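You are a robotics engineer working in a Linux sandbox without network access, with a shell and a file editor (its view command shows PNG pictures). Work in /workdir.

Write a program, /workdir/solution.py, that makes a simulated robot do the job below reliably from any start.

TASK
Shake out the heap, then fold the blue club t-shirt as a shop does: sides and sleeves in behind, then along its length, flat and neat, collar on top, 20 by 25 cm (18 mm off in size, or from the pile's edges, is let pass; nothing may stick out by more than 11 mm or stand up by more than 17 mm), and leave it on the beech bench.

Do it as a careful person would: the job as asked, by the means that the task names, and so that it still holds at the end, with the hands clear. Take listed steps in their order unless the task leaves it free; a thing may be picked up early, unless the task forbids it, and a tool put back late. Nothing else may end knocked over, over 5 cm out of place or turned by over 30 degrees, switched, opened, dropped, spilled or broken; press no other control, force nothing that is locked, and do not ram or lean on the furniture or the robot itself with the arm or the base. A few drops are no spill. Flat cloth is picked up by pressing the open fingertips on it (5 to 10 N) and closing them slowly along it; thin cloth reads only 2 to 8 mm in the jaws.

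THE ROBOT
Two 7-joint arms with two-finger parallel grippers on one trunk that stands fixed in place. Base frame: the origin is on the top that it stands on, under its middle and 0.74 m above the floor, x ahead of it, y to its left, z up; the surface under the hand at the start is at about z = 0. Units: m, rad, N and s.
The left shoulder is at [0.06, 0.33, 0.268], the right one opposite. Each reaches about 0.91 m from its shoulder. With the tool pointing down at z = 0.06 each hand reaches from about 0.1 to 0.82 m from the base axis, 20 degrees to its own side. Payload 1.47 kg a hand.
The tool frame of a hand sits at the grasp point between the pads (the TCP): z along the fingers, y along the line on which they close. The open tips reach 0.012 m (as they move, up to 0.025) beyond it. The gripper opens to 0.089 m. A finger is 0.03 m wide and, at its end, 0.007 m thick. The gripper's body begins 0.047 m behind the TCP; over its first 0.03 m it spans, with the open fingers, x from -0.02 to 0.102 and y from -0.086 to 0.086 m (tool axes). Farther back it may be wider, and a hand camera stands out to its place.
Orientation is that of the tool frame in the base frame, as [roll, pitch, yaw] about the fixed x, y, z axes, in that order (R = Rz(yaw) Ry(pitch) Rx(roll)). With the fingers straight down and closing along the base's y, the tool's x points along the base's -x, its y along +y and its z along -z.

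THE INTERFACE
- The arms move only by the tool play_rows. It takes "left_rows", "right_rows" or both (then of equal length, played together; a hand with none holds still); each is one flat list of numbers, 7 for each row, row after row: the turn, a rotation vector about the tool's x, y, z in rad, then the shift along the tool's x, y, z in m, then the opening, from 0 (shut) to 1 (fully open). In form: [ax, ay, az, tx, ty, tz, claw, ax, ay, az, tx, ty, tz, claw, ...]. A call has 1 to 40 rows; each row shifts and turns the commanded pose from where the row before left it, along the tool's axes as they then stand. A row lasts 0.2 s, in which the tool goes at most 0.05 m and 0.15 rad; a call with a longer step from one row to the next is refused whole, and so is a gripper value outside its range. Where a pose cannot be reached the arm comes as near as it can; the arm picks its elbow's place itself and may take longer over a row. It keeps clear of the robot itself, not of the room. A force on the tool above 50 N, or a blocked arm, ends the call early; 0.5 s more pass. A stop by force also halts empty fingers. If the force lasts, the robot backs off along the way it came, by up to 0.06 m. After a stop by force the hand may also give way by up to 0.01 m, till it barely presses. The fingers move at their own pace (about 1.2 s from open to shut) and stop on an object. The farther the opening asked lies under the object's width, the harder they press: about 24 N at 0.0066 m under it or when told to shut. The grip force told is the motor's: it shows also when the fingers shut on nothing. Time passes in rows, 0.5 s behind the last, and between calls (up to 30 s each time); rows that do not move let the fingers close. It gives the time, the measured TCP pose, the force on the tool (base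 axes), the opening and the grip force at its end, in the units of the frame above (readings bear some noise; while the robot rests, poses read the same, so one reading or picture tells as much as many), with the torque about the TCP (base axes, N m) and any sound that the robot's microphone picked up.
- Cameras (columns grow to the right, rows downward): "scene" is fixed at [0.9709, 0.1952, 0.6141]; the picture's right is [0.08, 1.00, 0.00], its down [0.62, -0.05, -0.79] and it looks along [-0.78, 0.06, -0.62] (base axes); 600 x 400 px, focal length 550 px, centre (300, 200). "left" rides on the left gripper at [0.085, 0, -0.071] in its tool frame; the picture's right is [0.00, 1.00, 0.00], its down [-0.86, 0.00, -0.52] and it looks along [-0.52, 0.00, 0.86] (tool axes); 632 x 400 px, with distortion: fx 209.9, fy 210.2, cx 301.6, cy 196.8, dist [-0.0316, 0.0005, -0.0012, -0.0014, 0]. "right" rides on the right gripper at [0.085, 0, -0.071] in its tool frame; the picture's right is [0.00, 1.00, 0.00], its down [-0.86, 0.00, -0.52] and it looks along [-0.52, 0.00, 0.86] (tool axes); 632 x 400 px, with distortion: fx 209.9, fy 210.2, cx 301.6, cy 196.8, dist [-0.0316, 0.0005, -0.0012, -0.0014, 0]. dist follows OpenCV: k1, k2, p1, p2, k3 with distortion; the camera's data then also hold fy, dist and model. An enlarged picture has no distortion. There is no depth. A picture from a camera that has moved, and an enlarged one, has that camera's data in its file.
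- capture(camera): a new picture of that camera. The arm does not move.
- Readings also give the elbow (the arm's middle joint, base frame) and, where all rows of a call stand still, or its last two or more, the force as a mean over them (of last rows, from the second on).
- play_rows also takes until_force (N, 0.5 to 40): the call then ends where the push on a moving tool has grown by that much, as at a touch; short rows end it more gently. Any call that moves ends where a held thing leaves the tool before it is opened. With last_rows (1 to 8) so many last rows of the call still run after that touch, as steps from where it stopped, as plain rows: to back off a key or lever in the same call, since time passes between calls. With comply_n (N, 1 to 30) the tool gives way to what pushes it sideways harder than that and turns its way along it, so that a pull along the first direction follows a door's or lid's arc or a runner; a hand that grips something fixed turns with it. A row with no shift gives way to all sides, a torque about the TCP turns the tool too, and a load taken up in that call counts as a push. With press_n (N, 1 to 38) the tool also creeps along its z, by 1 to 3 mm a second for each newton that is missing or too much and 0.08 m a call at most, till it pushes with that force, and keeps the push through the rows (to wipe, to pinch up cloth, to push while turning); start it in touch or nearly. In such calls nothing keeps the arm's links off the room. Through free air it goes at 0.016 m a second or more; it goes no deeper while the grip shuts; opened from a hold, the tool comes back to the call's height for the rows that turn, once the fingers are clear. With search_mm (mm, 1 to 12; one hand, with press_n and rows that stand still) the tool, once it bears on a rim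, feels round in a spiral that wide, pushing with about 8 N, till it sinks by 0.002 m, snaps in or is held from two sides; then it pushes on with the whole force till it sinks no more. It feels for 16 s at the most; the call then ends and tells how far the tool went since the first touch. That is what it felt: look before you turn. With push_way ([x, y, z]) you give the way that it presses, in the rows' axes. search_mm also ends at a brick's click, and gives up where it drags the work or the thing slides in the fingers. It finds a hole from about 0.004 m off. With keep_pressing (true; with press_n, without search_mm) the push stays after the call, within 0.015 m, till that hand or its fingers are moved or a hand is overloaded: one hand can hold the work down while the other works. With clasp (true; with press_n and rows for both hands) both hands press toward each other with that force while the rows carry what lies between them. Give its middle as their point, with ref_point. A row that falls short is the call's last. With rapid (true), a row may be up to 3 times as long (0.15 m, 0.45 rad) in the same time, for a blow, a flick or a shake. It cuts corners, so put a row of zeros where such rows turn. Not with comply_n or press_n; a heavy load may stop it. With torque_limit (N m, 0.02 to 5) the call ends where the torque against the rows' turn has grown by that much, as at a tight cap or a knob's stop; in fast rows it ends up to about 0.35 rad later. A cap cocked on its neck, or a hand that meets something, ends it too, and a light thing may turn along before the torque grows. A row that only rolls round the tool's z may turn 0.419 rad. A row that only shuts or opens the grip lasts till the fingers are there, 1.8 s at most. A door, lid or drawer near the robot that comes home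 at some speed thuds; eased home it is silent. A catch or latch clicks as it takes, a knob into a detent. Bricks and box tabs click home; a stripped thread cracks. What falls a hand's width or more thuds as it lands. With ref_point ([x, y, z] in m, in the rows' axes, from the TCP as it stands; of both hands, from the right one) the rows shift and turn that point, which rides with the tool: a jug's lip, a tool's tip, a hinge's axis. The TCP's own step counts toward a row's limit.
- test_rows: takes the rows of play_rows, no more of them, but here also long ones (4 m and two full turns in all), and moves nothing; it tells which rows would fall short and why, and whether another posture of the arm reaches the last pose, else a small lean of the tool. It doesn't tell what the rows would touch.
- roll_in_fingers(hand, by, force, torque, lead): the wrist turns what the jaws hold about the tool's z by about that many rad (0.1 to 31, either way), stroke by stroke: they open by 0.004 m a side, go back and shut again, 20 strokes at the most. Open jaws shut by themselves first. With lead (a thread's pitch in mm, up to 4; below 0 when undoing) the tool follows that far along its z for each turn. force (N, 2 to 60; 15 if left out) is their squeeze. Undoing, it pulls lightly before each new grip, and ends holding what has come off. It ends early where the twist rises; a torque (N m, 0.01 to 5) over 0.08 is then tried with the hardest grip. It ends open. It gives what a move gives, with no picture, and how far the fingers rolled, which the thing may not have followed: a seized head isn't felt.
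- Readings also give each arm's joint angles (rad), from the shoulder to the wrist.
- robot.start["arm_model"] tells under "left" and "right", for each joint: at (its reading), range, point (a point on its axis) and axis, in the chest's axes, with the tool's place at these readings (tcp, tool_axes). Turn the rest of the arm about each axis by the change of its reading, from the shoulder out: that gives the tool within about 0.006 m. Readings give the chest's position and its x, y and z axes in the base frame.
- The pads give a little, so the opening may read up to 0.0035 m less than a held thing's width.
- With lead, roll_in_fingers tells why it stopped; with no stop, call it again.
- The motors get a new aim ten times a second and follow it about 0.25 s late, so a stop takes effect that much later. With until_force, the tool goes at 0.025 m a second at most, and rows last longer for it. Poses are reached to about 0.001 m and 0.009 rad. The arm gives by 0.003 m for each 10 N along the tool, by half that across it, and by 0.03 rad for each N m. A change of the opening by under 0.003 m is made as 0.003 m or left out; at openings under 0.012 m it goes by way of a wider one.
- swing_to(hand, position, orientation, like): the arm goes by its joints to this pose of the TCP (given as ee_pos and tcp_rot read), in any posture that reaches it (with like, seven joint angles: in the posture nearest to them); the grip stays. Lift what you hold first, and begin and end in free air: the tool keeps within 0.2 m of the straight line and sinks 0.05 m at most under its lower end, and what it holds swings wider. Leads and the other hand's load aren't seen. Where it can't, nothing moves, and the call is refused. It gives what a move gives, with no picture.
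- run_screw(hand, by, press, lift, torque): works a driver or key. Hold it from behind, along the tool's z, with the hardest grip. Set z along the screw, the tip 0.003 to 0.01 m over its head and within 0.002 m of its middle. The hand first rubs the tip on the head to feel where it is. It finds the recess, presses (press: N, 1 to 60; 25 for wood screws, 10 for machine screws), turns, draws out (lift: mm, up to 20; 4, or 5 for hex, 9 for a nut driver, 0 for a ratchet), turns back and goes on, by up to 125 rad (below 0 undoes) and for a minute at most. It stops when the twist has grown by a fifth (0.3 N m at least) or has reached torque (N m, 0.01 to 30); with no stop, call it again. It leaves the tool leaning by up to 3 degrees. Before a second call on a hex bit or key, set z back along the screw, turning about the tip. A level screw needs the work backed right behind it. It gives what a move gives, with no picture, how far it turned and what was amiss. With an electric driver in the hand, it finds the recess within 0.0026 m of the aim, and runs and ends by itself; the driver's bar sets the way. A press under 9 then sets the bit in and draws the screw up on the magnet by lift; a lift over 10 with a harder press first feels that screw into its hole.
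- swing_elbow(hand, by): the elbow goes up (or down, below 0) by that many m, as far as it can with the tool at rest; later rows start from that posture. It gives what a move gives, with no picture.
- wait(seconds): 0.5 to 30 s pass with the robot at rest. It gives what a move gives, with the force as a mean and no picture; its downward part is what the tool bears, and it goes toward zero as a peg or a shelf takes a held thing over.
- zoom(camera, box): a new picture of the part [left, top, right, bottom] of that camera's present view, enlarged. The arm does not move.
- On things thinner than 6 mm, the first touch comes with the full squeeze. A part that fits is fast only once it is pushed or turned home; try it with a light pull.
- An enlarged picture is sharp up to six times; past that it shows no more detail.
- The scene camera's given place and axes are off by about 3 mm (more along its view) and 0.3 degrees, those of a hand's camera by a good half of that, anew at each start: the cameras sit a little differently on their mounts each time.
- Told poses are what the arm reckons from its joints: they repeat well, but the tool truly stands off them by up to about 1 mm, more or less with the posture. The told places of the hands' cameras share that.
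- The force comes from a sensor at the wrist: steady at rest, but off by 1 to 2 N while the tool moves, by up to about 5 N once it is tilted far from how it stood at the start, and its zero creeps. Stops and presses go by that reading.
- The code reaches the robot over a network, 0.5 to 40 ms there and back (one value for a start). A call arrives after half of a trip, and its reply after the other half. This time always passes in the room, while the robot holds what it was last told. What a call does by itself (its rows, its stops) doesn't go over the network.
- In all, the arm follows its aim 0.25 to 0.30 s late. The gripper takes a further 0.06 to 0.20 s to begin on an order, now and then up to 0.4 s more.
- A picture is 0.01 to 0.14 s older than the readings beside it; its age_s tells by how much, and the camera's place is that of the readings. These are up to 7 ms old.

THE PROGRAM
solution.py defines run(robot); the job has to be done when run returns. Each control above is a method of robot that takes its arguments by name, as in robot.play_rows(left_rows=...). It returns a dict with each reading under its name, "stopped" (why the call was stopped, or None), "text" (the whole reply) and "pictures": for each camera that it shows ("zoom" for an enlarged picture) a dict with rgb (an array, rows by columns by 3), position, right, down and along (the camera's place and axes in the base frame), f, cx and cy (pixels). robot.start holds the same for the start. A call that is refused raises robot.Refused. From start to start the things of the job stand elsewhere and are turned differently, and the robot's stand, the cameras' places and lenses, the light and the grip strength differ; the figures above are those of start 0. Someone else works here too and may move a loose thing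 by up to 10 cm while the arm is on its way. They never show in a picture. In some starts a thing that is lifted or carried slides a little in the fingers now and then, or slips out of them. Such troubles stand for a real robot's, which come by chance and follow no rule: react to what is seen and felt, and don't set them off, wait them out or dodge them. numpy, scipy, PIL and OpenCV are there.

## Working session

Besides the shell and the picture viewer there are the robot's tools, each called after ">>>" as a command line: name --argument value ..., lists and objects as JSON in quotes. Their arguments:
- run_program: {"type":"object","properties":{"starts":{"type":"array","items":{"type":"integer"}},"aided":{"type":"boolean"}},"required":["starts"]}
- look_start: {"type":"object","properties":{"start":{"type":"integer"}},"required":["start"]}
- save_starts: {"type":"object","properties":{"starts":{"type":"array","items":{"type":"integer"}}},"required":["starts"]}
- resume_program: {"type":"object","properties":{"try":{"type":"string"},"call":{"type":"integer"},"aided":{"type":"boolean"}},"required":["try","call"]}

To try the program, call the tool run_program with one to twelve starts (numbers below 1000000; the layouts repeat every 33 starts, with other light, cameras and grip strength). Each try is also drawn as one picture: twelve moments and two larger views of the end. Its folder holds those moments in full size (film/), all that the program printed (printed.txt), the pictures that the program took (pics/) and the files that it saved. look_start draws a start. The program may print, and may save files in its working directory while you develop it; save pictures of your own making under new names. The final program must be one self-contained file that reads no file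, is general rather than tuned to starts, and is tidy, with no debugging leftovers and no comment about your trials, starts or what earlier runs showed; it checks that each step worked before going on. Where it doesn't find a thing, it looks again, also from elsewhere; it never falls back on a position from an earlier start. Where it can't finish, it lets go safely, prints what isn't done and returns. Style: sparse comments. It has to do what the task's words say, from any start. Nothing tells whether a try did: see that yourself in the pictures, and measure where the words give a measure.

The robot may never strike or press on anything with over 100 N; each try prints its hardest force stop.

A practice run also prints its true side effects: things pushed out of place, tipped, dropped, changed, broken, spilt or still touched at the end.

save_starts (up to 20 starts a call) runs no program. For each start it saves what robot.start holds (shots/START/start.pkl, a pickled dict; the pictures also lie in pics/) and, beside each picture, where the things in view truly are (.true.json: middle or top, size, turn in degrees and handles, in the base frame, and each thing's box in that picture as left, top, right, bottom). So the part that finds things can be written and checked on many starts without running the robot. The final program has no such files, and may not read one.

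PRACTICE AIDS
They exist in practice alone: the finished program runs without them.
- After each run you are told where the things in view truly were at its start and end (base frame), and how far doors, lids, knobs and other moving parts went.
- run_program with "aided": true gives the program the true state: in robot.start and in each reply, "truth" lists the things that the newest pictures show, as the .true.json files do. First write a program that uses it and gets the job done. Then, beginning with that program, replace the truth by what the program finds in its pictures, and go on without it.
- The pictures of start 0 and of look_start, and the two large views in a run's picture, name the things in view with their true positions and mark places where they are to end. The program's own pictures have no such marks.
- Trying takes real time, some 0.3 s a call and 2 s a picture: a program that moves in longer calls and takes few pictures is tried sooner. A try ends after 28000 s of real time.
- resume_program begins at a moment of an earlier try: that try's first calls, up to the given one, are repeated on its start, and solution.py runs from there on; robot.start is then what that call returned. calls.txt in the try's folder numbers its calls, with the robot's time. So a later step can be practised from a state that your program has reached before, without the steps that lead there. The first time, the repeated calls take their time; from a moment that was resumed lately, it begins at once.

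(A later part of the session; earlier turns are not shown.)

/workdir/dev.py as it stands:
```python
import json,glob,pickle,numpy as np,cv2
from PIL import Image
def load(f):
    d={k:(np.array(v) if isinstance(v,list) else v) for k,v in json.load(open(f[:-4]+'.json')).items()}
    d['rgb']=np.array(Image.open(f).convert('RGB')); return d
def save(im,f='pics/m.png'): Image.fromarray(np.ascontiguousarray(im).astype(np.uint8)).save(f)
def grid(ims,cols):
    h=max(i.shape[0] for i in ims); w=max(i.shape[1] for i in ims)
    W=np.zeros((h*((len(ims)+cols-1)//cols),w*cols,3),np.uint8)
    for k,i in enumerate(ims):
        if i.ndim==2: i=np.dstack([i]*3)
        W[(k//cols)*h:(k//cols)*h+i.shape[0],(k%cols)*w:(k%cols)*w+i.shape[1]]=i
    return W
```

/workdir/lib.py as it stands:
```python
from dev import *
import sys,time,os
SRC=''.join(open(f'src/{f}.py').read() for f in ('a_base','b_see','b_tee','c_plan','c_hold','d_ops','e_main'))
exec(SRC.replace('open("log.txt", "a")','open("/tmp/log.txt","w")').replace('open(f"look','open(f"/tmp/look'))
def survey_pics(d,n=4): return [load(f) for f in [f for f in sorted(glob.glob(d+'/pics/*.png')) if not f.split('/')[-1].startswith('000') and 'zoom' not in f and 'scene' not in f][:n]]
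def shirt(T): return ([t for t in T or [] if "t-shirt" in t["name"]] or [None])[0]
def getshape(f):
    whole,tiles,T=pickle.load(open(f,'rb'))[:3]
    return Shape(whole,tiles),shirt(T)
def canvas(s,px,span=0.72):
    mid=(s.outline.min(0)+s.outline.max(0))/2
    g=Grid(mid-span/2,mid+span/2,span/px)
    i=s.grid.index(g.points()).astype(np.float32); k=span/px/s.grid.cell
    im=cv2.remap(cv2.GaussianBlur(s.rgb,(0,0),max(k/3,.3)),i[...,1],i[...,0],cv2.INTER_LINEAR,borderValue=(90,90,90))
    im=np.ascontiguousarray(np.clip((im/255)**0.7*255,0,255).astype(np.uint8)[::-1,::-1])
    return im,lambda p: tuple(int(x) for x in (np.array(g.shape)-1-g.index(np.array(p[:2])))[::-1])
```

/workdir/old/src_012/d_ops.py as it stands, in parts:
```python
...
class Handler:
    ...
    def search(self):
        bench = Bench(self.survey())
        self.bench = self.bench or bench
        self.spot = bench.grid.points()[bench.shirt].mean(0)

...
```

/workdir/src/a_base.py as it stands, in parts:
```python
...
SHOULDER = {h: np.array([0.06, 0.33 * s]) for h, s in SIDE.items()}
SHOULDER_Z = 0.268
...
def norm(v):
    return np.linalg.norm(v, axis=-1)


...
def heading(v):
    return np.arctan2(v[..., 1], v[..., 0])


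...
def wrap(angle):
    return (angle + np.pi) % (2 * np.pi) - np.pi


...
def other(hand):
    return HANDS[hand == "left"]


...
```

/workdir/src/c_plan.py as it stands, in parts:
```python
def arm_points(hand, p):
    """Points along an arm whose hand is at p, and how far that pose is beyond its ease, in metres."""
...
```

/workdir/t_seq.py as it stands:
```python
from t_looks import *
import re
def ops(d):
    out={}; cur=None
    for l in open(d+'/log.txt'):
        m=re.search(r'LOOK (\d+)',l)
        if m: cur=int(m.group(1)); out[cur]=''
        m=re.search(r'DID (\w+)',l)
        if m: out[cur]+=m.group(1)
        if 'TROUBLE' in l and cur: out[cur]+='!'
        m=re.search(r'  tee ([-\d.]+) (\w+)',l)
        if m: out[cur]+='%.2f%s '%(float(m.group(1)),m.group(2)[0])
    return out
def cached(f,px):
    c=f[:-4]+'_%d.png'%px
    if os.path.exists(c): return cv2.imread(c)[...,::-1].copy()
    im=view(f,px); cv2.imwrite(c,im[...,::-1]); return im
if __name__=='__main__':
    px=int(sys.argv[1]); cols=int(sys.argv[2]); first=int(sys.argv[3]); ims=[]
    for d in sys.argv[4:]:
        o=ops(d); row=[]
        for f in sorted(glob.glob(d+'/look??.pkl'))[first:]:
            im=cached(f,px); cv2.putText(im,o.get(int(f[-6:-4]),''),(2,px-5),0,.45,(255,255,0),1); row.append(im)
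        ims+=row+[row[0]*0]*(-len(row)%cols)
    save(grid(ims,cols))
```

```bash
cd /workdir; cat > t_ref.py <<'E'
from lib import *
import re,ast
rx=re.compile(r' ([lr]) (\[[^\]]*\]) [-\d.e]+ (\[[^\]]*\]) (\[[^\]]*\])')
def data():
    out=[]
    for f in sorted(glob.glob('runs/01[45]_start*/log.txt')+glob.glob('runs/02[4-9]_start*/log.txt')+glob.glob('runs/03*_start*/log.txt')):
        cur={}
        for l in open(f):
            m=re.search(r'swing [\d.]+ ([lr]) (\[[^\]]*\])',l)
            if m:
                h='left' if m.group(1)=='l' else 'right'; p=np.array(ast.literal_eval(m.group(2)))
                if other(h) in cur: out.append((h,p,cur[other(h)],True,f[5:16]))
                cur[h]=p; continue
            m=re.search(r'swing refused (\w+) (\[[^\]]*\])',l)
            if m:
                h=m.group(1); p=np.array(ast.literal_eval(m.group(2)))
                if other(h) in cur: out.append((h,p,cur[other(h)],False,f[5:16]))
                continue
            if '   play' in l:
                for a,b,c,d in rx.findall(l):
                    h='left' if a=='l' else 'right'
                    if h in cur and norm(cur[h][:3]-ast.literal_eval(b))>0.02: cur.pop(h)
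    seen={}
    for r in out: seen.setdefault((r[0],tuple(r[1][:6].round(2)),tuple(r[2][:3].round(2))),[]).append(r)
    return [max(v,key=lambda r:r[3]) for v in seen.values()]
def pts(hand,p):
    P,own=arm_points(hand,p)
    sh=np.r_[SHOULDER[hand],SHOULDER_Z]
    e=P[0]; w=P[3]
    seg=[(sh,e),(e,w),(w,P[4]),(P[4],P[6])]
    return np.array([a+(b-a)*t for a,b in seg for t in np.linspace(0,1,6)]),['%s%d'%(n,k) for n in ('up','fore','wr','hand') for k in range(6)],own
if __name__=='__main__':
  rows=[]
  for h,p,q,ok,f in data():
    A,n,own=pts(h,p); B,_,_=pts(other(h),q)
    D=norm(A[:,None]-B); a,b=np.unravel_index(D.argmin(),D.shape)
    pole=norm(A[:,:2]); ob=norm(A[:,:2]-SHOULDER[other(h)]); 
    rows.append((ok,D.min(),n[a],n[b],pole.min(),n[pole.argmin()],ob.min(),norm(A[11]-A[0]),norm(p[:2]-SHOULDER[h]),wrap(p[3]-heading(p[:2]-SHOULDER[h])),f,h[0],p[:3].round(2),p[4:6].round(1)))
  for r in sorted(rows,key=lambda r:r[1]):
    if not r[0] or r[1]<.17: print('%s d %.3f %s-%s pole %.2f %s ob %.2f span %.2f r %.2f tw %.1f'%r[:10],*r[10:])
E
python t_ref.py | cut -c1-170 > /tmp/o.txt; wc -l /tmp/o.txt; awk 'NR%1==0' /tmp/o.txt | head -150
```

```text
160 /tmp/o.txt
False d 0.001 hand5-hand5 pole 0.24 up5 ob 0.39 span 0.61 r 0.66 tw -1.6 015_start3/ l [ 0.45 -0.21  0.16] [ 0. -0.]
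False d 0.007 fore5-wr4 pole 0.16 hand5 ob 0.36 span 0.31 r 0.23 tw -0.2 015_start3/ r [ 0.12 -0.11  0.16] [-0.2 -0.3]
False d 0.008 wr2-wr4 pole 0.31 up3 ob 0.55 span 0.58 r 0.63 tw -2.2 015_start4/ l [ 0.59 -0.02  0.16] [ 0. -0.]
False d 0.008 hand5-hand5 pole 0.32 up2 ob 0.59 span 0.59 r 0.65 tw -2.5 015_start4/ l [0.64 0.04 0.16] [ 0. -0.]
False d 0.013 up5-wr2 pole 0.33 up1 ob 0.61 span 0.61 r 0.69 tw -2.0 015_start11 r [0.66 0.02 0.16] [-0.1  0.4]
False d 0.013 up5-wr2 pole 0.33 up1 ob 0.61 span 0.61 r 0.69 tw 1.1 015_start11 r [0.66 0.02 0.16] [-0.1  0.4]
False d 0.013 up5-wr2 pole 0.32 up2 ob 0.59 span 0.61 r 0.69 tw -2.5 015_start11 r [0.66 0.01 0.16] [0.  0.2]
False d 0.013 up5-wr2 pole 0.32 up2 ob 0.59 span 0.61 r 0.69 tw 0.7 015_start11 r [0.66 0.01 0.16] [0.  0.2]
False d 0.013 up5-wr2 pole 0.32 up2 ob 0.59 span 0.61 r 0.69 tw 0.7 015_start11 r [0.66 0.01 0.16] [0.  0.2]
False d 0.015 up5-wr2 pole 0.32 up2 ob 0.59 span 0.61 r 0.69 tw -2.5 015_start11 r [0.66 0.01 0.16] [0.  0.2]
False d 0.015 wr5-up5 pole 0.16 fore3 ob 0.25 span 0.43 r 0.47 tw 1.3 015_start3/ r [0.3  0.07 0.16] [ 0.3 -0.2]
False d 0.016 wr5-up5 pole 0.16 fore3 ob 0.25 span 0.43 r 0.47 tw -1.9 015_start3/ r [0.3  0.07 0.16] [ 0.3 -0.2]
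False d 0.016 hand5-hand5 pole 0.22 hand5 ob 0.40 span 0.31 r 0.34 tw -1.0 015_start4/ r [ 0.2  -0.02  0.16] [-0.2  0.1]
False d 0.018 up4-wr1 pole 0.32 up2 ob 0.59 span 0.61 r 0.69 tw -2.0 015_start11 r [0.66 0.02 0.16] [0.  0.2]
False d 0.021 wr4-fore2 pole 0.24 fore3 ob 0.36 span 0.42 r 0.46 tw 0.6 015_start3/ r [0.28 0.08 0.16] [-0.2  0.1]
False d 0.022 hand1-fore2 pole 0.24 fore3 ob 0.36 span 0.42 r 0.46 tw -2.6 015_start3/ r [0.28 0.08 0.16] [-0.2  0.1]
False d 0.022 up5-wr1 pole 0.32 up2 ob 0.59 span 0.61 r 0.69 tw -2.5 015_start11 r [0.66 0.01 0.16] [0.  0.2]
False d 0.023 up5-wr1 pole 0.32 up2 ob 0.59 span 0.61 r 0.69 tw 0.7 015_start11 r [0.66 0.01 0.16] [0.  0.2]
False d 0.027 wr5-up5 pole 0.16 fore3 ob 0.25 span 0.43 r 0.47 tw -1.9 015_start3/ r [0.3  0.07 0.16] [ 0.3 -0.2]
False d 0.028 wr5-up5 pole 0.16 fore3 ob 0.25 span 0.43 r 0.47 tw 1.3 015_start3/ r [0.3  0.07 0.16] [ 0.3 -0.2]
False d 0.035 wr5-up5 pole 0.18 fore3 ob 0.28 span 0.42 r 0.46 tw -2.6 015_start3/ r [0.28 0.08 0.16] [ 0.2 -0.1]
False d 0.035 wr5-up5 pole 0.18 fore3 ob 0.28 span 0.42 r 0.46 tw 0.6 015_start3/ r [0.28 0.08 0.16] [ 0.2 -0.1]
False d 0.035 wr5-up5 pole 0.18 fore3 ob 0.28 span 0.42 r 0.46 tw 0.6 015_start3/ r [0.28 0.08 0.16] [ 0.2 -0.1]
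False d 0.035 wr5-up5 pole 0.18 fore3 ob 0.28 span 0.42 r 0.46 tw -2.6 015_start3/ r [0.28 0.08 0.16] [ 0.2 -0.1]
False d 0.040 hand1-up4 pole 0.15 fore2 ob 0.20 span 0.51 r 0.56 tw 1.5 015_start7/ l [ 0.22 -0.2   0.16] [ 0. -0.]
False d 0.041 wr5-up5 pole 0.16 fore4 ob 0.26 span 0.41 r 0.45 tw -1.9 015_start3/ r [0.28 0.06 0.16] [ 0.3 -0.2]
False d 0.042 wr5-up5 pole 0.16 fore4 ob 0.26 span 0.41 r 0.45 tw 1.2 015_start3/ r [0.28 0.06 0.16] [ 0.3 -0.2]
False d 0.049 wr5-up5 pole 0.15 fore2 ob 0.21 span 0.51 r 0.55 tw -1.5 015_start4/ l [ 0.22 -0.2   0.16] [ 0. -0.]
False d 0.050 wr5-up5 pole 0.15 fore2 ob 0.21 span 0.51 r 0.55 tw -1.5 015_start4/ l [ 0.22 -0.2   0.16] [ 0. -0.]
False d 0.050 wr5-up5 pole 0.15 fore2 ob 0.21 span 0.51 r 0.55 tw -1.5 015_start4/ l [ 0.22 -0.2   0.16] [ 0. -0.]
False d 0.050 wr5-up5 pole 0.15 fore2 ob 0.21 span 0.51 r 0.55 tw 1.7 015_start4/ l [ 0.22 -0.2   0.16] [ 0. -0.]
False d 0.050 up5-wr5 pole 0.31 up3 ob 0.55 span 0.56 r 0.61 tw -0.2 015_start4/ r [0.57 0.01 0.16] [0. 0.]
False d 0.050 wr5-up5 pole 0.15 fore2 ob 0.21 span 0.51 r 0.55 tw 1.7 015_start4/ l [ 0.22 -0.2   0.16] [ 0. -0.]
False d 0.052 up5-wr5 pole 0.31 up3 ob 0.57 span 0.57 r 0.62 tw -0.1 015_start4/ r [ 0.59 -0.02  0.16] [0. 0.]
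False d 0.052 wr5-up5 pole 0.15 fore2 ob 0.21 span 0.51 r 0.55 tw -1.5 015_start4/ l [ 0.22 -0.2   0.16] [ 0. -0.]
False d 0.052 wr5-up5 pole 0.15 fore2 ob 0.21 span 0.51 r 0.55 tw 1.7 015_start4/ l [ 0.22 -0.2   0.16] [ 0. -0.]
False d 0.054 wr5-up5 pole 0.16 fore4 ob 0.26 span 0.41 r 0.45 tw -1.9 015_start3/ r [0.28 0.06 0.16] [ 0.3 -0.2]
False d 0.054 wr5-up5 pole 0.16 fore4 ob 0.26 span 0.41 r 0.45 tw 1.2 015_start3/ r [0.28 0.06 0.16] [ 0.3 -0.2]
False d 0.066 fore1-wr5 pole 0.33 up1 ob 0.63 span 0.56 r 0.61 tw -0.1 015_start7/ r [ 0.65 -0.15  0.16] [0. 0.]
False d 0.066 wr5-fore1 pole 0.18 fore2 ob 0.21 span 0.53 r 0.58 tw 1.5 015_start7/ l [ 0.23 -0.23  0.16] [-0.2 -0.1]
False d 0.067 fore1-wr5 pole 0.33 up1 ob 0.63 span 0.56 r 0.61 tw -0.1 015_start7/ r [ 0.65 -0.15  0.16] [0. 0.]
False d 0.072 wr5-up5 pole 0.16 fore3 ob 0.25 span 0.44 r 0.48 tw 1.4 015_start11 r [0.21 0.13 0.16] [0. 0.]
False d 0.072 wr5-up5 pole 0.16 fore3 ob 0.25 span 0.44 r 0.48 tw -1.8 015_start11 r [0.21 0.13 0.16] [0. 0.]
False d 0.073 wr5-up5 pole 0.16 fore3 ob 0.25 span 0.44 r 0.48 tw -1.8 015_start11 r [0.21 0.13 0.16] [0. 0.]
False d 0.083 wr5-up4 pole 0.15 fore2 ob 0.20 span 0.51 r 0.56 tw -1.7 015_start7/ l [ 0.22 -0.2   0.16] [ 0. -0.]
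True d 0.083 fore1-wr4 pole 0.33 up2 ob 0.61 span 0.51 r 0.56 tw -0.7 015_start10 r [ 0.58 -0.13  0.16] [ 0. -0.]
True d 0.083 fore1-wr4 pole 0.33 up2 ob 0.62 span 0.51 r 0.56 tw 2.4 015_start10 r [ 0.58 -0.13  0.16] [-0.  0.]
False d 0.084 wr5-up4 pole 0.15 fore2 ob 0.20 span 0.51 r 0.56 tw 1.5 015_start7/ l [ 0.22 -0.2   0.16] [ 0. -0.]
False d 0.084 wr5-up4 pole 0.15 fore2 ob 0.20 span 0.51 r 0.56 tw -1.7 015_start7/ l [ 0.22 -0.2   0.16] [ 0. -0.]
False d 0.084 up4-wr5 pole 0.33 up1 ob 0.63 span 0.56 r 0.61 tw -0.1 015_start7/ r [ 0.65 -0.15  0.16] [0. 0.]
False d 0.086 fore2-fore4 pole 0.28 fore1 ob 0.49 span 0.49 r 0.53 tw -2.7 015_start1/ r [0.45 0.03 0.16] [0. 0.]
True d 0.086 fore2-fore4 pole 0.28 fore1 ob 0.49 span 0.49 r 0.53 tw 0.4 015_start1/ r [0.45 0.03 0.16] [-0. -0.]
True d 0.086 wr5-fore1 pole 0.18 fore2 ob 0.21 span 0.53 r 0.58 tw -1.7 015_start7/ l [ 0.23 -0.23  0.16] [-0.2 -0.1]
True d 0.086 wr5-fore1 pole 0.18 fore2 ob 0.21 span 0.53 r 0.58 tw 1.4 015_start7/ l [ 0.23 -0.23  0.16] [-0.2 -0.1]
True d 0.088 wr5-fore1 pole 0.18 fore2 ob 0.21 span 0.53 r 0.58 tw 1.5 015_start7/ l [ 0.23 -0.23  0.16] [-0.2 -0.1]
False d 0.091 wr5-up5 pole 0.13 fore5 ob 0.26 span 0.37 r 0.40 tw -1.9 015_start3/ r [0.24 0.03 0.16] [ 0.3 -0.2]
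False d 0.092 wr5-up5 pole 0.13 fore5 ob 0.26 span 0.37 r 0.40 tw 1.3 015_start3/ r [0.24 0.03 0.16] [ 0.3 -0.2]
False d 0.094 wr5-up5 pole 0.16 fore3 ob 0.25 span 0.44 r 0.48 tw 1.4 015_start11 r [0.21 0.13 0.16] [0. 0.]
False d 0.094 wr5-up5 pole 0.16 fore3 ob 0.25 span 0.44 r 0.48 tw 1.4 015_start11 r [0.21 0.13 0.16] [0. 0.]
False d 0.094 wr5-up5 pole 0.16 fore3 ob 0.25 span 0.44 r 0.48 tw 1.4 015_start11 r [0.21 0.13 0.16] [0. 0.]
False d 0.094 wr5-up5 pole 0.16 fore3 ob 0.25 span 0.44 r 0.48 tw -1.8 015_start11 r [0.21 0.13 0.16] [0. 0.]
False d 0.095 wr5-up5 pole 0.16 fore3 ob 0.25 span 0.44 r 0.48 tw -1.8 015_start11 r [0.21 0.13 0.16] [0. 0.]
False d 0.097 wr5-up4 pole 0.15 fore2 ob 0.20 span 0.51 r 0.56 tw -1.7 015_start7/ l [ 0.22 -0.2   0.16] [ 0. -0.]
False d 0.098 wr5-up4 pole 0.15 fore2 ob 0.20 span 0.51 r 0.56 tw 1.5 015_start7/ l [ 0.22 -0.2   0.16] [ 0. -0.]
False d 0.099 up4-wr5 pole 0.34 up0 ob 0.65 span 0.56 r 0.62 tw 2.3 015_start7/ r [ 0.66 -0.21  0.16] [0. 0.]
True d 0.100 wr5-fore1 pole 0.17 fore2 ob 0.21 span 0.51 r 0.56 tw -1.3 015_start14 r [0.2  0.21 0.16] [-0.2  0. ]
False d 0.104 wr5-up5 pole 0.13 fore5 ob 0.26 span 0.37 r 0.40 tw 1.3 015_start3/ r [0.24 0.03 0.16] [ 0.3 -0.2]
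False d 0.104 wr5-up5 pole 0.13 fore5 ob 0.26 span 0.37 r 0.40 tw -1.9 015_start3/ r [0.24 0.03 0.16] [ 0.3 -0.2]
True d 0.105 hand1-fore1 pole 0.12 wr3 ob 0.33 span 0.31 r 0.32 tw -2.0 015_start3/ r [ 0.16 -0.03  0.16] [ 0.1 -0.1]
True d 0.107 wr5-fore2 pole 0.11 fore4 ob 0.21 span 0.41 r 0.45 tw 1.7 015_start26 l [ 0.08 -0.12  0.16] [-0.2 -0. ]
False d 0.107 fore2-wr5 pole 0.27 fore2 ob 0.45 span 0.44 r 0.48 tw -0.0 015_start26 r [0.39 0.02 0.16] [0. 0.]
True d 0.107 wr5-fore2 pole 0.11 fore4 ob 0.21 span 0.41 r 0.45 tw -1.4 015_start26 l [ 0.08 -0.12  0.16] [-0.2 -0. ]
True d 0.108 wr5-fore2 pole 0.11 fore4 ob 0.21 span 0.41 r 0.45 tw 1.7 015_start26 l [ 0.08 -0.12  0.16] [-0.2 -0. ]
False d 0.109 up5-wr5 pole 0.31 up3 ob 0.56 span 0.60 r 0.65 tw -0.3 015_start1/ r [0.62 0.01 0.16] [0. 0.]
False d 0.109 up5-wr5 pole 0.31 up3 ob 0.56 span 0.60 r 0.65 tw -0.3 015_start1/ r [0.62 0.01 0.16] [0. 0.]
True d 0.110 wr5-fore1 pole 0.21 fore3 ob 0.32 span 0.43 r 0.47 tw 2.3 015_start9/ r [0.35 0.04 0.16] [ 0.2 -0.2]
True d 0.113 fore2-wr5 pole 0.32 up2 ob 0.59 span 0.60 r 0.74 tw -0.5 015_start11 r [ 0.73 -0.    0.17] [0.3 0.1]
True d 0.113 fore2-wr5 pole 0.24 up5 ob 0.39 span 0.61 r 0.66 tw -1.6 015_start3/ l [ 0.45 -0.21  0.16] [ 0. -0.]
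True d 0.114 wr5-fore2 pole 0.16 hand5 ob 0.36 span 0.31 r 0.23 tw -0.2 015_start3/ r [ 0.12 -0.11  0.16] [-0.2 -0.3]
True d 0.114 fore2-wr5 pole 0.24 up5 ob 0.39 span 0.61 r 0.66 tw 1.5 015_start3/ l [ 0.45 -0.21  0.16] [ 0. -0.]
True d 0.114 fore2-wr5 pole 0.24 up5 ob 0.39 span 0.61 r 0.66 tw -1.6 015_start3/ l [ 0.45 -0.21  0.16] [ 0. -0.]
True d 0.115 wr5-fore1 pole 0.14 hand5 ob 0.28 span 0.36 r 0.39 tw -1.4 015_start3/ r [0.11 0.06 0.16] [-0.2  0. ]
True d 0.115 fore2-wr5 pole 0.32 up2 ob 0.59 span 0.61 r 0.74 tw -0.5 015_start11 r [ 0.72 -0.01  0.18] [0.3 0.1]
True d 0.116 fore2-wr5 pole 0.32 up2 ob 0.59 span 0.60 r 0.75 tw -0.5 015_start11 r [0.72 0.01 0.16] [0.3 0.1]
True d 0.116 fore2-wr5 pole 0.32 up2 ob 0.59 span 0.61 r 0.74 tw -0.5 015_start11 r [ 0.72 -0.    0.17] [0.3 0.1]
True d 0.117 hand1-fore1 pole 0.15 fore5 ob 0.31 span 0.34 r 0.38 tw -1.8 015_start26 r [0.21 0.01 0.16] [ 0.2 -0.1]
True d 0.118 fore2-wr5 pole 0.32 up2 ob 0.59 span 0.61 r 0.74 tw -0.5 015_start11 r [ 0.72 -0.    0.17] [0.2 0.1]
True d 0.118 fore2-wr5 pole 0.32 up2 ob 0.59 span 0.61 r 0.74 tw -0.4 015_start11 r [ 0.72 -0.01  0.19] [0.3 0.1]
True d 0.118 fore2-wr5 pole 0.32 up2 ob 0.60 span 0.61 r 0.73 tw -0.4 015_start11 r [ 0.72 -0.01  0.18] [0.2 0.1]
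True d 0.118 fore2-wr5 pole 0.32 up2 ob 0.60 span 0.61 r 0.73 tw -0.4 015_start11 r [ 0.72 -0.02  0.2 ] [0.2 0.1]
True d 0.119 fore2-wr5 pole 0.32 up2 ob 0.60 span 0.61 r 0.73 tw -0.4 015_start11 r [ 0.72 -0.02  0.19] [0.2 0.1]
True d 0.119 fore2-wr5 pole 0.32 up2 ob 0.60 span 0.61 r 0.73 tw -0.4 015_start11 r [ 0.72 -0.02  0.2 ] [0.2 0.1]
True d 0.119 fore2-wr5 pole 0.32 up2 ob 0.60 span 0.61 r 0.73 tw -0.4 015_start11 r [ 0.72 -0.02  0.19] [0.2 0.1]
True d 0.120 fore2-wr5 pole 0.32 up2 ob 0.59 span 0.61 r 0.74 tw -0.5 015_start11 r [ 0.72 -0.    0.18] [0.3 0.1]
True d 0.120 wr5-fore1 pole 0.21 fore3 ob 0.33 span 0.42 r 0.46 tw -0.9 015_start9/ r [0.35 0.03 0.16] [ 0.2 -0.2]
True d 0.121 fore2-wr5 pole 0.33 up2 ob 0.60 span 0.61 r 0.73 tw -0.4 015_start11 r [ 0.72 -0.03  0.2 ] [0.2 0.1]
True d 0.122 fore2-wr5 pole 0.32 up2 ob 0.60 span 0.61 r 0.73 tw -0.4 015_start11 r [ 0.72 -0.02  0.19] [0.3 0.1]
True d 0.124 fore3-wr5 pole 0.28 up4 ob 0.47 span 0.61 r 0.70 tw 2.3 015_start9/ r [0.55 0.17 0.16] [0.1 0.1]
True d 0.127 wr5-up5 pole 0.15 fore4 ob 0.26 span 0.41 r 0.45 tw -1.8 015_start11 r [0.18 0.11 0.16] [0. 0.]
True d 0.127 up5-wr5 pole 0.31 up3 ob 0.56 span 0.59 r 0.64 tw -2.4 015_start11 l [ 0.61 -0.01  0.16] [ 0. -0.]
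True d 0.127 up5-wr5 pole 0.31 up3 ob 0.56 span 0.59 r 0.65 tw 0.7 015_start11 l [ 0.61 -0.01  0.16] [-0. -0.]
True d 0.128 wr5-up5 pole 0.15 fore4 ob 0.26 span 0.41 r 0.45 tw 1.3 015_start11 r [0.19 0.11 0.16] [0. 0.]
False d 0.129 hand5-up0 pole 0.12 fore2 ob 0.13 span 0.52 r 0.57 tw 2.8 015_start11 l [ 0.13 -0.24  0.16] [-0.1 -0. ]
True d 0.133 up5-wr5 pole 0.31 up3 ob 0.56 span 0.60 r 0.65 tw -0.3 015_start1/ r [0.62 0.02 0.16] [-0. -0.]
True d 0.138 wr5-fore1 pole 0.16 fore5 ob 0.33 span 0.33 r 0.37 tw -1.7 015_start3/ r [0.18 0.02 0.16] [0. 0.]
True d 0.142 fore1-wr5 pole 0.27 up4 ob 0.46 span 0.60 r 0.66 tw -0.2 015_start28 r [0.52 0.14 0.16] [ 0. -0.]
True d 0.142 wr5-fore2 pole 0.13 fore4 ob 0.23 span 0.41 r 0.45 tw -0.8 015_start0/ r [0.12 0.11 0.16] [-0.1  0. ]
True d 0.143 wr5-fore1 pole 0.13 hand5 ob 0.35 span 0.31 r 0.30 tw -2.3 015_start2/ r [ 0.12 -0.04  0.16] [-0.2 -0.1]
True d 0.146 wr5-fore1 pole 0.16 fore4 ob 0.28 span 0.39 r 0.43 tw -0.7 015_start0/ r [0.19 0.08 0.16] [-0. -0.]
True d 0.147 wr5-fore2 pole 0.12 fore4 ob 0.23 span 0.40 r 0.44 tw -0.6 015_start0/ r [0.12 0.11 0.16] [-0.1  0. ]
True d 0.150 hand4-hand5 pole 0.27 wr4 ob 0.51 span 0.49 r 0.30 tw 0.6 015_start3/ l [0.3  0.15 0.48] [0.3 0. ]
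True d 0.152 wr5-fore1 pole 0.15 wr3 ob 0.35 span 0.31 r 0.31 tw -1.7 015_start10 r [ 0.15 -0.03  0.16] [-0.  -0.1]
True d 0.152 wr5-fore1 pole 0.21 fore4 ob 0.37 span 0.37 r 0.41 tw -1.1 015_start14 r [0.26 0.02 0.16] [0. 0.]
True d 0.153 wr5-fore1 pole 0.19 fore4 ob 0.33 span 0.39 r 0.43 tw -1.4 015_start28 r [0.24 0.06 0.16] [0. 0.]
True d 0.161 hand1-hand5 pole 0.18 fore1 ob 0.25 span 0.61 r 0.68 tw 1.8 015_start11 l [ 0.37 -0.28  0.16] [0.2 0. ]
True d 0.163 hand1-hand5 pole 0.18 fore1 ob 0.25 span 0.61 r 0.68 tw 1.8 015_start11 l [ 0.37 -0.28  0.16] [0.2 0. ]
True d 0.163 hand1-hand5 pole 0.18 fore1 ob 0.25 span 0.61 r 0.68 tw -1.4 015_start11 l [ 0.37 -0.28  0.16] [0.2 0. ]
True d 0.165 hand1-hand5 pole 0.18 fore1 ob 0.23 span 0.61 r 0.73 tw 2.4 015_start1/ l [ 0.29 -0.37  0.16] [-0.  -0.3]
True d 0.165 hand1-hand5 pole 0.21 up5 ob 0.33 span 0.61 r 0.78 tw 0.2 015_start3/ l [ 0.46 -0.33  0.16] [ 0.3 -0.3]
True d 0.167 hand1-hand5 pole 0.18 fore1 ob 0.23 span 0.61 r 0.73 tw 2.4 015_start1/ l [ 0.29 -0.37  0.16] [-0.  -0.3]
False d 0.167 hand5-up0 pole 0.16 fore2 ob 0.17 span 0.52 r 0.56 tw 1.1 015_start11 l [ 0.15 -0.23  0.16] [-0.3 -0.1]
False d 0.167 hand5-up0 pole 0.16 fore2 ob 0.17 span 0.52 r 0.56 tw -2.1 015_start11 l [ 0.15 -0.23  0.16] [-0.3 -0.1]
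True d 0.169 wr5-up4 pole 0.15 fore2 ob 0.21 span 0.51 r 0.55 tw 1.7 015_start4/ l [ 0.22 -0.2   0.16] [ 0. -0.]
True d 0.169 hand4-hand5 pole 0.27 wr4 ob 0.51 span 0.49 r 0.30 tw 0.6 015_start10 l [0.3  0.15 0.48] [ 0.3 -0. ]
True d 0.170 hand1-hand5 pole 0.17 fore1 ob 0.23 span 0.61 r 0.68 tw 1.7 015_start11 l [ 0.35 -0.28  0.16] [0.2 0. ]
True d 0.170 hand1-hand5 pole 0.17 fore1 ob 0.23 span 0.61 r 0.68 tw -1.4 015_start11 l [ 0.35 -0.28  0.16] [0.2 0. ]
False d 0.176 hand5-up0 pole 0.12 fore3 ob 0.18 span 0.45 r 0.50 tw 1.1 015_start3/ l [ 0.1  -0.17  0.16] [-0.2 -0. ]
False d 0.176 hand5-up0 pole 0.12 fore3 ob 0.18 span 0.45 r 0.50 tw 1.1 015_start3/ l [ 0.1  -0.17  0.16] [-0.2 -0. ]
False d 0.176 hand5-up0 pole 0.12 fore3 ob 0.18 span 0.45 r 0.50 tw -2.1 015_start3/ l [ 0.1  -0.17  0.16] [-0.2 -0. ]
False d 0.176 hand5-up0 pole 0.12 fore3 ob 0.18 span 0.45 r 0.50 tw -2.1 015_start3/ l [ 0.1  -0.17  0.16] [-0.2 -0. ]
False d 0.182 wr5-up3 pole 0.11 fore4 ob 0.20 span 0.43 r 0.48 tw 0.6 015_start10 l [ 0.13 -0.14  0.16] [ 0. -0.]
False d 0.185 hand5-up0 pole 0.13 fore3 ob 0.18 span 0.44 r 0.48 tw 1.0 015_start2/ l [ 0.08 -0.15  0.16] [-0.3 -0. ]
False d 0.185 hand5-up0 pole 0.13 fore3 ob 0.18 span 0.44 r 0.48 tw 1.0 015_start2/ l [ 0.08 -0.15  0.16] [-0.3 -0. ]
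False d 0.185 hand5-up0 pole 0.13 fore3 ob 0.18 span 0.44 r 0.48 tw 1.0 015_start2/ l [ 0.08 -0.15  0.16] [-0.3 -0. ]
False d 0.185 hand5-up0 pole 0.13 fore3 ob 0.18 span 0.44 r 0.48 tw -2.1 015_start2/ l [ 0.08 -0.15  0.16] [-0.3 -0. ]
False d 0.185 hand5-up0 pole 0.13 fore3 ob 0.18 span 0.44 r 0.48 tw -2.1 015_start2/ l [ 0.08 -0.15  0.16] [-0.3 -0. ]
False d 0.185 hand5-up0 pole 0.13 fore3 ob 0.18 span 0.44 r 0.48 tw -2.1 015_start2/ l [ 0.08 -0.15  0.16] [-0.3 -0. ]
False d 0.185 hand5-up0 pole 0.13 fore3 ob 0.18 span 0.44 r 0.48 tw 1.0 015_start2/ l [ 0.08 -0.15  0.16] [-0.3 -0. ]
False d 0.185 hand5-up0 pole 0.13 fore3 ob 0.18 span 0.44 r 0.48 tw -2.1 015_start2/ l [ 0.08 -0.15  0.16] [-0.3 -0. ]
False d 0.185 hand5-up0 pole 0.13 fore3 ob 0.18 span 0.44 r 0.48 tw -2.1 015_start2/ l [ 0.08 -0.15  0.16] [-0.3 -0. ]
False d 0.185 hand5-up0 pole 0.13 fore3 ob 0.18 span 0.44 r 0.48 tw 1.0 015_start2/ l [ 0.08 -0.15  0.16] [-0.3 -0. ]
False d 0.186 hand5-up0 pole 0.10 fore4 ob 0.19 span 0.44 r 0.49 tw 0.6 015_start10 l [ 0.12 -0.15  0.16] [ 0. -0.]
False d 0.196 wr5-up3 pole 0.13 fore3 ob 0.21 span 0.45 r 0.50 tw 0.8 015_start26 r [0.17 0.16 0.16] [0. 0.]
False d 0.201 hand5-up0 pole 0.11 fore4 ob 0.20 span 0.43 r 0.48 tw 0.6 015_start10 l [ 0.13 -0.14  0.16] [ 0. -0.]
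False d 0.201 hand5-up0 pole 0.11 fore4 ob 0.20 span 0.43 r 0.48 tw 0.6 015_start10 l [ 0.13 -0.14  0.16] [ 0. -0.]
False d 0.202 hand5-up0 pole 0.12 fore4 ob 0.20 span 0.43 r 0.47 tw 1.1 015_start3/ l [ 0.1  -0.14  0.16] [-0.2 -0. ]
False d 0.202 hand5-up0 pole 0.12 fore4 ob 0.20 span 0.43 r 0.47 tw 1.1 015_start3/ l [ 0.1  -0.14  0.16] [-0.2 -0. ]
False d 0.202 hand5-up0 pole 0.12 fore4 ob 0.20 span 0.43 r 0.47 tw -2.1 015_start3/ l [ 0.1  -0.14  0.16] [-0.2 -0. ]
False d 0.202 hand5-up0 pole 0.12 fore4 ob 0.20 span 0.43 r 0.47 tw -2.1 015_start3/ l [ 0.1  -0.14  0.16] [-0.2 -0. ]
False d 0.203 hand5-up0 pole 0.15 fore2 ob 0.20 span 0.51 r 0.56 tw -1.7 015_start7/ l [ 0.22 -0.2   0.16] [ 0. -0.]
```

```bash
cd /workdir; for s in 0 9 14 28; do grep -B3 "TROUBLE.*outside" runs/015_start$s/log.txt | grep "play" | tail -4 | cut -c1-330; echo; done; grep -h -B12 "TROUBLE.*outside" runs/015_start9/log.txt | grep "try\|option" | cut -c1-200
```

```text
[2194]    play 344.6 10 {'rapid': True} l [0.249, 0.378, 0.426] 0.004 [0.0, -0.4, -0.7] [-0.0, -0.4, -0.2, 1.8, -0.0, 2.3, -1.3] -0.0 r [0.507, 0.023, 0.427] 0.004 [-0.3, 0.4, -0.6] [0.8, 0.2, -0.2, 1.2, 0.1, 1.6, -1.9] 0.15 
[2222]    play 347.2 24 {} l [0.172, 0.311, 0.406] 0.004 [0.1, -0.5, -0.4] [0.0, -0.9, 0.1, 2.1, -0.0, 2.2, -1.0] -0.13 r [0.413, -0.043, 0.409] 0.004 [-0.2, 0.6, -0.3] [0.9, -0.1, -0.2, 1.6, -0.0, 1.6, -1.8] 0.08 stopped in row 5 (left hand): the arm was blocked (upper arm on something outside); the commanded pose is now the me
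[3548]    play 538.3 10 {'rapid': True} l [0.252, 0.375, 0.427] 0.003 [0.1, -0.7, -0.4] [-0.1, -0.4, -0.1, 1.8, -0.0, 2.3, -1.3] -0.0 r [0.505, 0.028, 0.426] 0.004 [0.1, 1.4, -0.1] [0.6, 0.2, 0.1, 1.2, -0.0, 1.5, 1.0] 0.15 
[3571]    play 540.5 23 {} l [0.169, 0.305, 0.409] 0.003 [0.1, -0.6, -0.2] [-0.1, -0.9, 0.2, 2.1, -0.0, 2.2, -1.1] -0.13 r [0.407, -0.043, 0.409] 0.003 [0.2, 0.9, -0.3] [0.6, -0.1, 0.1, 1.6, 0.0, 1.6, 1.0] 0.08 stopped in row 5 (left hand): the arm was blocked (upper arm on something outside); the commanded pose is now the measu

[2252]    play 332.8 10 {'rapid': True} l [0.299, 0.408, 0.426] 0.004 [-0.8, -0.7, -1.1] [-0.0, -0.4, -0.2, 1.7, -0.1, 2.1, 1.6] 0.0 r [0.479, 0.004, 0.428] 0.004 [0.3, 0.2, -0.2] [1.2, 0.3, -0.6, 1.1, 0.2, 1.7, -1.7] 0.14 
[2280]    play 335.4 31 {} l [0.2, 0.358, 0.406] 0.004 [-0.5, -0.7, -0.2] [0.1, -0.9, 0.0, 2.1, -0.2, 2.1, 1.6] -0.13 r [0.365, -0.045, 0.408] 0.004 [-0.4, -0.1, -0.5] [1.3, -0.1, -0.5, 1.6, -0.1, 1.7, -1.4] 0.09 stopped in row 7 (left hand): the arm was blocked (upper arm on something outside); the commanded pose is now the mea
[4417]    play 648.3 10 {'rapid': True} l [0.37, 0.314, 0.492] 0.004 [-0.6, -1.2, -0.7] [-0.0, -0.3, 0.1, 1.4, 0.0, 2.1, 1.2] 0.04 r [0.403, -0.002, 0.491] 0.004 [0.1, 0.8, -0.7] [0.5, 0.1, 0.3, 1.1, -0.0, 1.8, -1.6] 0.12 
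[4443]    play 651.2 25 {} l [0.117, 0.288, 0.456] 0.004 [-0.3, -1.1, -0.2] [0.2, -0.8, 0.3, 1.9, -0.1, 2.4, 1.4] -0.12 r [0.147, -0.027, 0.457] 0.004 [-0.4, 0.4, 0.0] [0.6, -0.4, 0.5, 1.6, 0.1, 2.0, -1.3] -0.01 stopped in row 8 (left hand): the arm was blocked (upper arm on something outside); the commanded pose is now the meas

[3794]    play 571.6 10 {'rapid': True} l [0.271, 0.366, 0.419] 0.004 [1.0, 0.5, -0.1] [-0.0, -0.4, -0.1, 1.8, -0.0, 2.2, 1.9] -0.0 r [0.453, -0.041, 0.419] 0.004 [-0.8, 0.4, -0.5] [0.9, 0.1, -0.3, 1.3, 0.0, 1.8, -1.4] 0.13 
[3818]    play 574.5 40 {} l [0.189, 0.324, 0.402] 0.004 [0.2, 0.6, 0.1] [0.1, -0.9, 0.1, 2.1, -0.1, 2.1, 1.7] -0.13 r [0.356, -0.083, 0.403] 0.004 [-0.7, 0.3, -0.6] [0.9, -0.1, -0.2, 1.6, -0.0, 1.8, -1.3] 0.08 stopped in row 8 (left hand): the arm was blocked (upper arm on something outside); the commanded pose is now the measu
[4628]    play 699.8 10 {'rapid': True} l [0.272, 0.364, 0.42] 0.004 [1.1, 0.6, -0.1] [-0.2, -0.4, 0.0, 1.8, 0.0, 2.2, -1.3] 0.0 r [0.452, -0.038, 0.42] 0.004 [-1.0, 0.5, -0.4] [0.5, 0.1, 0.1, 1.3, -0.0, 1.8, -1.3] 0.13 
[4654]    play 702.4 24 {} l [0.186, 0.321, 0.398] 0.004 [0.5, 0.7, 0.0] [-0.1, -0.9, 0.2, 2.1, -0.0, 2.1, -1.2] -0.13 r [0.35, -0.083, 0.403] 0.004 [-0.9, 0.1, -0.5] [0.5, -0.1, 0.2, 1.6, -0.0, 1.8, -1.3] 0.07 stopped in row 5 (left hand): the arm was blocked (upper arm on something outside); the commanded pose is now the measu

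[3215]    play 484.3 10 {'rapid': True} l [0.27, 0.369, 0.42] 0.004 [0.4, 0.0, -0.6] [-0.1, -0.4, -0.1, 1.8, -0.0, 2.2, -1.3] -0.0 r [0.453, -0.043, 0.42] 0.004 [-0.2, 0.2, -0.5] [0.7, 0.1, -0.1, 1.3, 0.0, 1.8, -1.4] 0.13 
[3238]    play 486.5 24 {} l [0.188, 0.326, 0.399] 0.004 [0.2, 0.2, -0.5] [-0.1, -0.9, 0.1, 2.1, -0.0, 2.1, -1.2] -0.13 r [0.356, -0.087, 0.403] 0.004 [0.5, 0.5, -0.4] [0.8, -0.1, -0.0, 1.6, -0.0, 1.8, -1.3] 0.07 stopped in row 5 (left hand): the arm was blocked (upper arm on something outside); the commanded pose is now the mea
[4099]    play 627.3 10 {'rapid': True} l [0.29, 0.381, 0.447] 0.004 [-0.2, 0.3, -0.1] [-0.1, -0.3, -0.1, 1.6, -0.0, 2.2, -1.4] 0.01 r [0.423, -0.027, 0.448] 0.004 [0.8, 0.4, 0.0] [0.6, 0.1, 0.1, 1.2, -0.0, 1.8, -1.3] 0.13 
[4123]    play 629.8 26 {} l [0.198, 0.347, 0.426] 0.004 [0.0, 0.4, -0.3] [-0.1, -0.9, 0.1, 2.0, -0.1, 2.1, -1.3] -0.13 r [0.312, -0.062, 0.431] 0.004 [0.3, 0.3, -0.4] [0.7, -0.1, 0.2, 1.5, -0.0, 1.9, -1.2] 0.06 stopped in row 5 (left hand): the arm was blocked (upper arm on something outside); the commanded pose is now the meas

[811]   option (('right', 1), True) 5.833 0.074 [0.583, 0.368] [0.18, 0.414] [0.635, 0.003] [0.164, 0.014]
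[812]   try side 0.074 [0.565, 0.315] [-0.914, -0.407] [-0.407, 0.914]
[1483]   try side 0.07 [0.535, 0.3] [-0.866, -0.5] [-0.5, 0.866]
[1483]   try side 0.15 [0.565, 0.285] [-0.914, -0.407] [-0.407, 0.914]
[2121]   try side 0.07 [0.535, 0.3] [-0.866, -0.5] [-0.5, 0.866]
[2121]   try side 0.15 [0.565, 0.285] [-0.914, -0.407] [-0.407, 0.914]
[4296]   option blind 6.169 0.006 [0.51, 0.489] None [0.562, 0.179] None
[4296]   try blind 0.006 [0.61, 0.18] [-0.995, -0.105] [-0.105, 0.995]
```

```bash
cd /workdir; for s in 11 7 2 10; do echo == $s; grep "SITES\|LOOK\|  tee\|fold line\|  first\|DID\|TROUBLE\|option" runs/015_start$s/log.txt | awk '/option/{o=$0;next} /DID/{print "      " o} {print}' | sed 's/\[{.*//; s/^\[[0-9]*\] //' | awk '/DID side/{f=1} {a[NR]=$0; if(/DID side/&&!s)s=NR} END{for(i=s-8;i<=NR;i++)print a[i]}' | grep -v TROUBLE | cut -c1-150 | head -48; done
```

```text
== 11
LOOK 2 97.0 right area 0.056 
      [361]   option blind 5.745 0.006 [0.207, 0.003] None [0.578, -0.245] None
DID blind 127.0 
LOOK 3 135.4 right area 0.115 
  tee 1.948 True 6.817
  fold line 0.003 [0.001, 0.986]
  fold line 0.0 [0.0, 0.991]
      [756]   option (('left', -1), True) 4.455 0.019 [0.659, 0.011] [0.164, 0.014] [0.35, -0.283] [0.1, 0.451]
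DID side 251.2 
LOOK 4 258.6 left area 0.146 
  tee 1.721 True 5.544
  fold line 0.384 [0.947, 0.634]
  fold line 0.398 [0.945, 0.824]
      [964]   option (('left', -1), True) 4.549 0.017 [0.61, -0.008] [0.164, 0.014] [0.185, 0.106] [0.075, 0.459]
DID side 301.9 
LOOK 5 308.0 left area 0.139 
  tee 1.616 True 4.37
  fold line 0.235 [0.986, 0.819]
  fold line 0.469 [0.935, 0.87]
      [1419]   option (('left', -1), False) 4.843 0.011 [0.209, 0.129] [0.075, 0.459] [0.626, -0.015] [0.164, 0.014]
DID side 427.8 
LOOK 6 435.9 right area 0.129 
  tee 1.916 True 7.847
  fold line 0.099 [0.945, 0.703]
  fold line 0.0 [0.115, 0.985]
      [1659]   option blind 6.031 0.006 [0.407, -0.046] None [0.675, -0.47] None
DID blind 468.4 
LOOK 7 474.8 right area 0.112 
  tee 1.072 False 0.0
      [1916]   option (('left', -1), False) 4.515 0.011 [0.395, -0.179] [0.1, 0.451] [0.63, -0.522] [0.164, 0.014]
DID side 508.0 
LOOK 8 516.0 right area 0.133 
  tee 1.094 True 2.449
  fold line 0.108 [0.037, 0.703]
  fold line 0.079 [0.512, 0.993]
      [2165]   option (('left', -1), False) 5.406 0.011 [0.678, -0.029] [0.075, 0.459] [0.688, -0.469] [0.164, 0.014]
DID side 546.4 
LOOK 9 553.8 right area 0.137 
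  tee 1.085 True 0.835
  fold line 0.123 [0.952, 0.621]
  fold line 0.489 [0.818, 0.887]
      [2410]   option (('left', -1), False) 5.123 0.005 [0.677, -0.006] [0.075, 0.459] [0.651, -0.443] [0.075, 0.016]
DID side 589.4 
LOOK 10 595.1 right area 0.128 
  tee 1.184 True 0.924
  fold line 0.0 [0.582, 0.066]
  fold line 0.754 [0.954, 0.97]
  first ('left', -1) 0.0 0.0
== 7
LOOK 4 138.4 right area 0.061 
      [777]   option blind 6.077 0.003 [0.674, 0.077] None [0.505, -0.239] None
DID blind 166.5 
LOOK 5 172.3 right area 0.077 
  tee 0.721 True 1.347
  fold line 0.0 [0.0, 0.0]
  fold line 0.005 [0.307, 0.955]
      [1094]   option (('left', 1), True) 5.909 0.011 [0.694, 0.067] [0.075, 0.016] [0.548, -0.317] [0.135, 0.44]
DID side 208.0 
LOOK 6 215.2 left area 0.063 
      [1487]   option blind 6.168 0.003 [0.629, -0.049] None [0.389, -0.324] None
DID blind 244.0 
LOOK 7 251.2 right area 0.14 
  tee 0.807 False 0.0
      [1766]   option blind 6.271 0.003 [0.254, -0.129] None [0.652, -0.303] None
DID blind 281.9 
LOOK 8 287.0 right area 0.127 
  tee 0.97 False 0.025
      [2076]   option (('left', -1), False) 5.901 0.003 [0.653, 0.07] [0.251, 0.361] [0.348, -0.093] [0.1, 0.016]
DID side 320.5 
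LOOK 9 328.8 right area 0.132 
  tee 0.83 False 0.0
      [2385]   option (('left', -1), False) 5.795 0.003 [0.257, -0.016] [0.251, 0.361] [0.458, -0.341] [0.1, 0.016]
DID side 362.9 
LOOK 10 370.3 right area 0.157 
  tee 2.035 True 5.755
  fold line 0.283 [0.948, 0.978]
  fold line 0.359 [0.956, 0.834]
      [2671]   option (('left', 1), False) 4.495 0.002 [0.358, 0.031] [0.1, 0.451] [0.399, -0.382] [0.164, 0.014]
DID side 403.3 
LOOK 11 409.6 right area 0.137 
  tee 1.537 True 4.198
  fold line 0.556 [0.93, 0.963]
  fold line 0.305 [0.992, 0.717]
  first ('left', 1) 0.0 0.0
  first ('right', -1) 2.16 0.002
      [3303]   option (('left', -1), False) 5.654 0.003 [0.199, -0.029] [0.1, 0.451] [0.621, 0.044] [0.1, 0.016]
DID side 641.4 
LOOK 12 647.4 right area 0.141 
  tee 2.053 True 5.406
  fold line 0.0 [0.713, 0.734]
  fold line 0.804 [0.984, 0.975]
  first ('left', -1) 0.605 0.002
      [3303]   option (('left', -1), False) 5.654 0.003 [0.199, -0.029] [0.1, 0.451] [0.621, 0.044] [0.1, 0.016]
DID first 678.2 {'nip': 0.022, 'lip': 0.006, 'wipe': 0.04, 'high': 0.008, 'loose': 0.4, 'wipe1': 0.025}
LOOK 13 685.8 right area 0.133 
LOOK 14 706.1 right area 0.132 
      [3303]   option (('left', -1), False) 5.654 0.003 [0.199, -0.029] [0.1, 0.451] [0.621, 0.044] [0.1, 0.016]
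== 2
LOOK 8 455.8 right area 0.063 
      [2972]   option blind 5.423 0.054 [0.273, 0.045] None [0.682, -0.308] None
DID blind 483.5 
LOOK 9 491.3 right area 0.114 
  tee 1.271 True 1.333
  fold line 0.0 [0.0, 0.982]
  fold line 0.0 [0.0, 0.988]
      [3164]   option (('left', 1), False) 5.229 0.022 [0.51, -0.178] [0.1, 0.451] [0.115, -0.036] [0.164, 0.014]
DID side 524.5 
LOOK 10 530.8 right area 0.142 
  tee 1.585 True 5.637
  fold line 0.104 [0.366, 0.928]
  fold line 0.319 [0.977, 0.455]
      [3496]   option (('left', 1), False) 4.621 0.022 [0.16, -0.118] [0.075, 0.459] [0.408, -0.486] [0.164, 0.014]
DID side 603.1 
LOOK 11 610.7 right area 0.138 
  tee 1.645 True 6.001
  fold line 0.456 [0.936, 0.848]
  fold line 0.234 [0.99, 0.517]
      [3697]   option (('left', 1), False) 5.324 0.017 [0.145, -0.131] [0.075, 0.459] [0.408, -0.499] [0.164, 0.014]
DID side 654.0 
LOOK 12 660.4 right area 0.14 
  tee 1.588 True 3.692
  fold line 0.593 [0.95, 0.923]
  fold line 0.095 [0.987, 0.765]
  first ('left', 1) 0.0 0.0
LOOK 13 700.0 right area 0.136 
  tee 1.202 False 0.0
      [4141]   option (('left', 1), False) 4.804 0.018 [0.276, -0.03] [0.1, 0.451] [0.578, -0.337] [0.1, 0.016]
DID side 733.3 
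LOOK 14 742.3 right area 0.135 
  tee 1.392 True 1.609
  fold line 0.783 [0.972, 0.989]
  fold line 0.0 [0.457, 0.559]
  first ('left', 1) 0.0 0.0
      [4141]   option (('left', 1), False) 4.804 0.018 [0.276, -0.03] [0.1, 0.451] [0.578, -0.337] [0.1, 0.016]
DID first 773.8 {'nip': 0.022, 'lip': 0.006, 'wipe': 0.04, 'high': 0, 'loose': 0.4, 'wipe1': 0.025}
LOOK 15 781.7 right area 0.136 
SITES {('left', 1): 0.139, ('left', -1): 0.198, ('right', -1): 0.329, ('right', 1): 0.303}
      [4141]   option (('left', 1), False) 4.804 0.018 [0.276, -0.03] [0.1, 0.451] [0.578, -0.337] [0.1, 0.016]
DID second 818.7 {'nip': 0.03, 'lip': 0.006, 'wipe': 0.02, 'high': 0, 'loose': 0.2, 'wipe1': 0.025}
LOOK 16 824.9 left area 0.096 
LOOK 17 842.9 left area 0.095 
      [4141]   option (('left', 1), False) 4.804 0.018 [0.276, -0.03] [0.1, 0.451] [0.578, -0.337] [0.1, 0.016]
DID half 862.2 {'nip': 0.04, 'lip': 0.006, 'wipe': 0.04, 'high': 0.008, 'loose': 0.2, 'wipe1': 0.04}
LOOK 18 867.7 right area 0.046 
== 10
      [2356]   option blind 5.359 0.042 [0.289, 0.071] None [0.657, -0.273] None
DID blind 501.7 
LOOK 10 507.9 right area 0.105 
SITES {('left', 1): 0.226, ('left', -1): 0.305, ('right', -1): 0.357, ('right', 1): 0.324}
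  tee 1.512 True 3.765
  fold line 0.0 [0.0, 0.977]
  fold line 0.0 [0.0, 0.991]
      [2668]   option (('left', 1), False) 5.26 0.023 [0.499, -0.164] [0.1, 0.451] [0.147, -0.03] [0.164, 0.014]
DID side 556.3 
LOOK 11 563.5 right area 0.139 
SITES {('left', 1): 0.287, ('left', -1): 0.31, ('right', -1): 0.373, ('right', 1): 0.341}
  tee 1.467 True 4.836
  fold line 0.431 [0.832, 0.865]
  fold line 0.321 [0.496, 0.498]
      [3003]   option (('left', -1), False) 5.045 0.098 [0.298, -0.026] [0.1, 0.451] [0.575, -0.352] [0.1, 0.016]
DID side 617.8 
LOOK 12 624.0 left area 0.148 
  tee 2.08 True 5.547
  fold line 0.208 [0.987, 0.911]
  fold line 0.835 [0.974, 0.98]
  first ('left', -1) 0.668 0.041
      [3003]   option (('left', -1), False) 5.045 0.098 [0.298, -0.026] [0.1, 0.451] [0.575, -0.352] [0.1, 0.016]
DID first 657.8 {'nip': 0.022, 'lip': 0.006, 'wipe': 0.02, 'high': 0.008, 'loose': 0.2, 'wipe1': 0.04}
LOOK 13 665.4 left area 0.136 
LOOK 14 696.0 left area 0.135 
SITES {('left', 1): 0.164, ('left', -1): 0.205, ('right', -1): 0.329, ('right', 1): 0.303}
      [3003]   option (('left', -1), False) 5.045 0.098 [0.298, -0.026] [0.1, 0.451] [0.575, -0.352] [0.1, 0.016]
DID second 740.5 {'nip': 0.04, 'lip': 0.006, 'wipe': 0.02, 'high': 0.008, 'loose': 0.4, 'wipe1': 0.04}
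LOOK 15 747.4 right area 0.097 
SITES {('left', 1): 0.14, ('left', -1): 0.193, ('right', -1): 0.304, ('right', 1): 0.276}
      [3003]   option (('left', -1), False) 5.045 0.098 [0.298, -0.026] [0.1, 0.451] [0.575, -0.352] [0.1, 0.016]
DID half 785.1 {'nip': 0.03, 'lip': 0.006, 'wipe': 0.02, 'high': 0, 'loose': 0.4, 'wipe1': 0.04}
LOOK 16 790.9 right area 0.05 
SITES {('left', 1): 0.178, ('left', -1): 0.228, ('right', -1): 0.412, ('right', 1): 0.297}
```

```bash
cd /workdir; python t_seq.py 150 10 1 runs/015_start11 runs/015_start7 runs/015_start2 runs/015_start26
```

```text
(no output)
```

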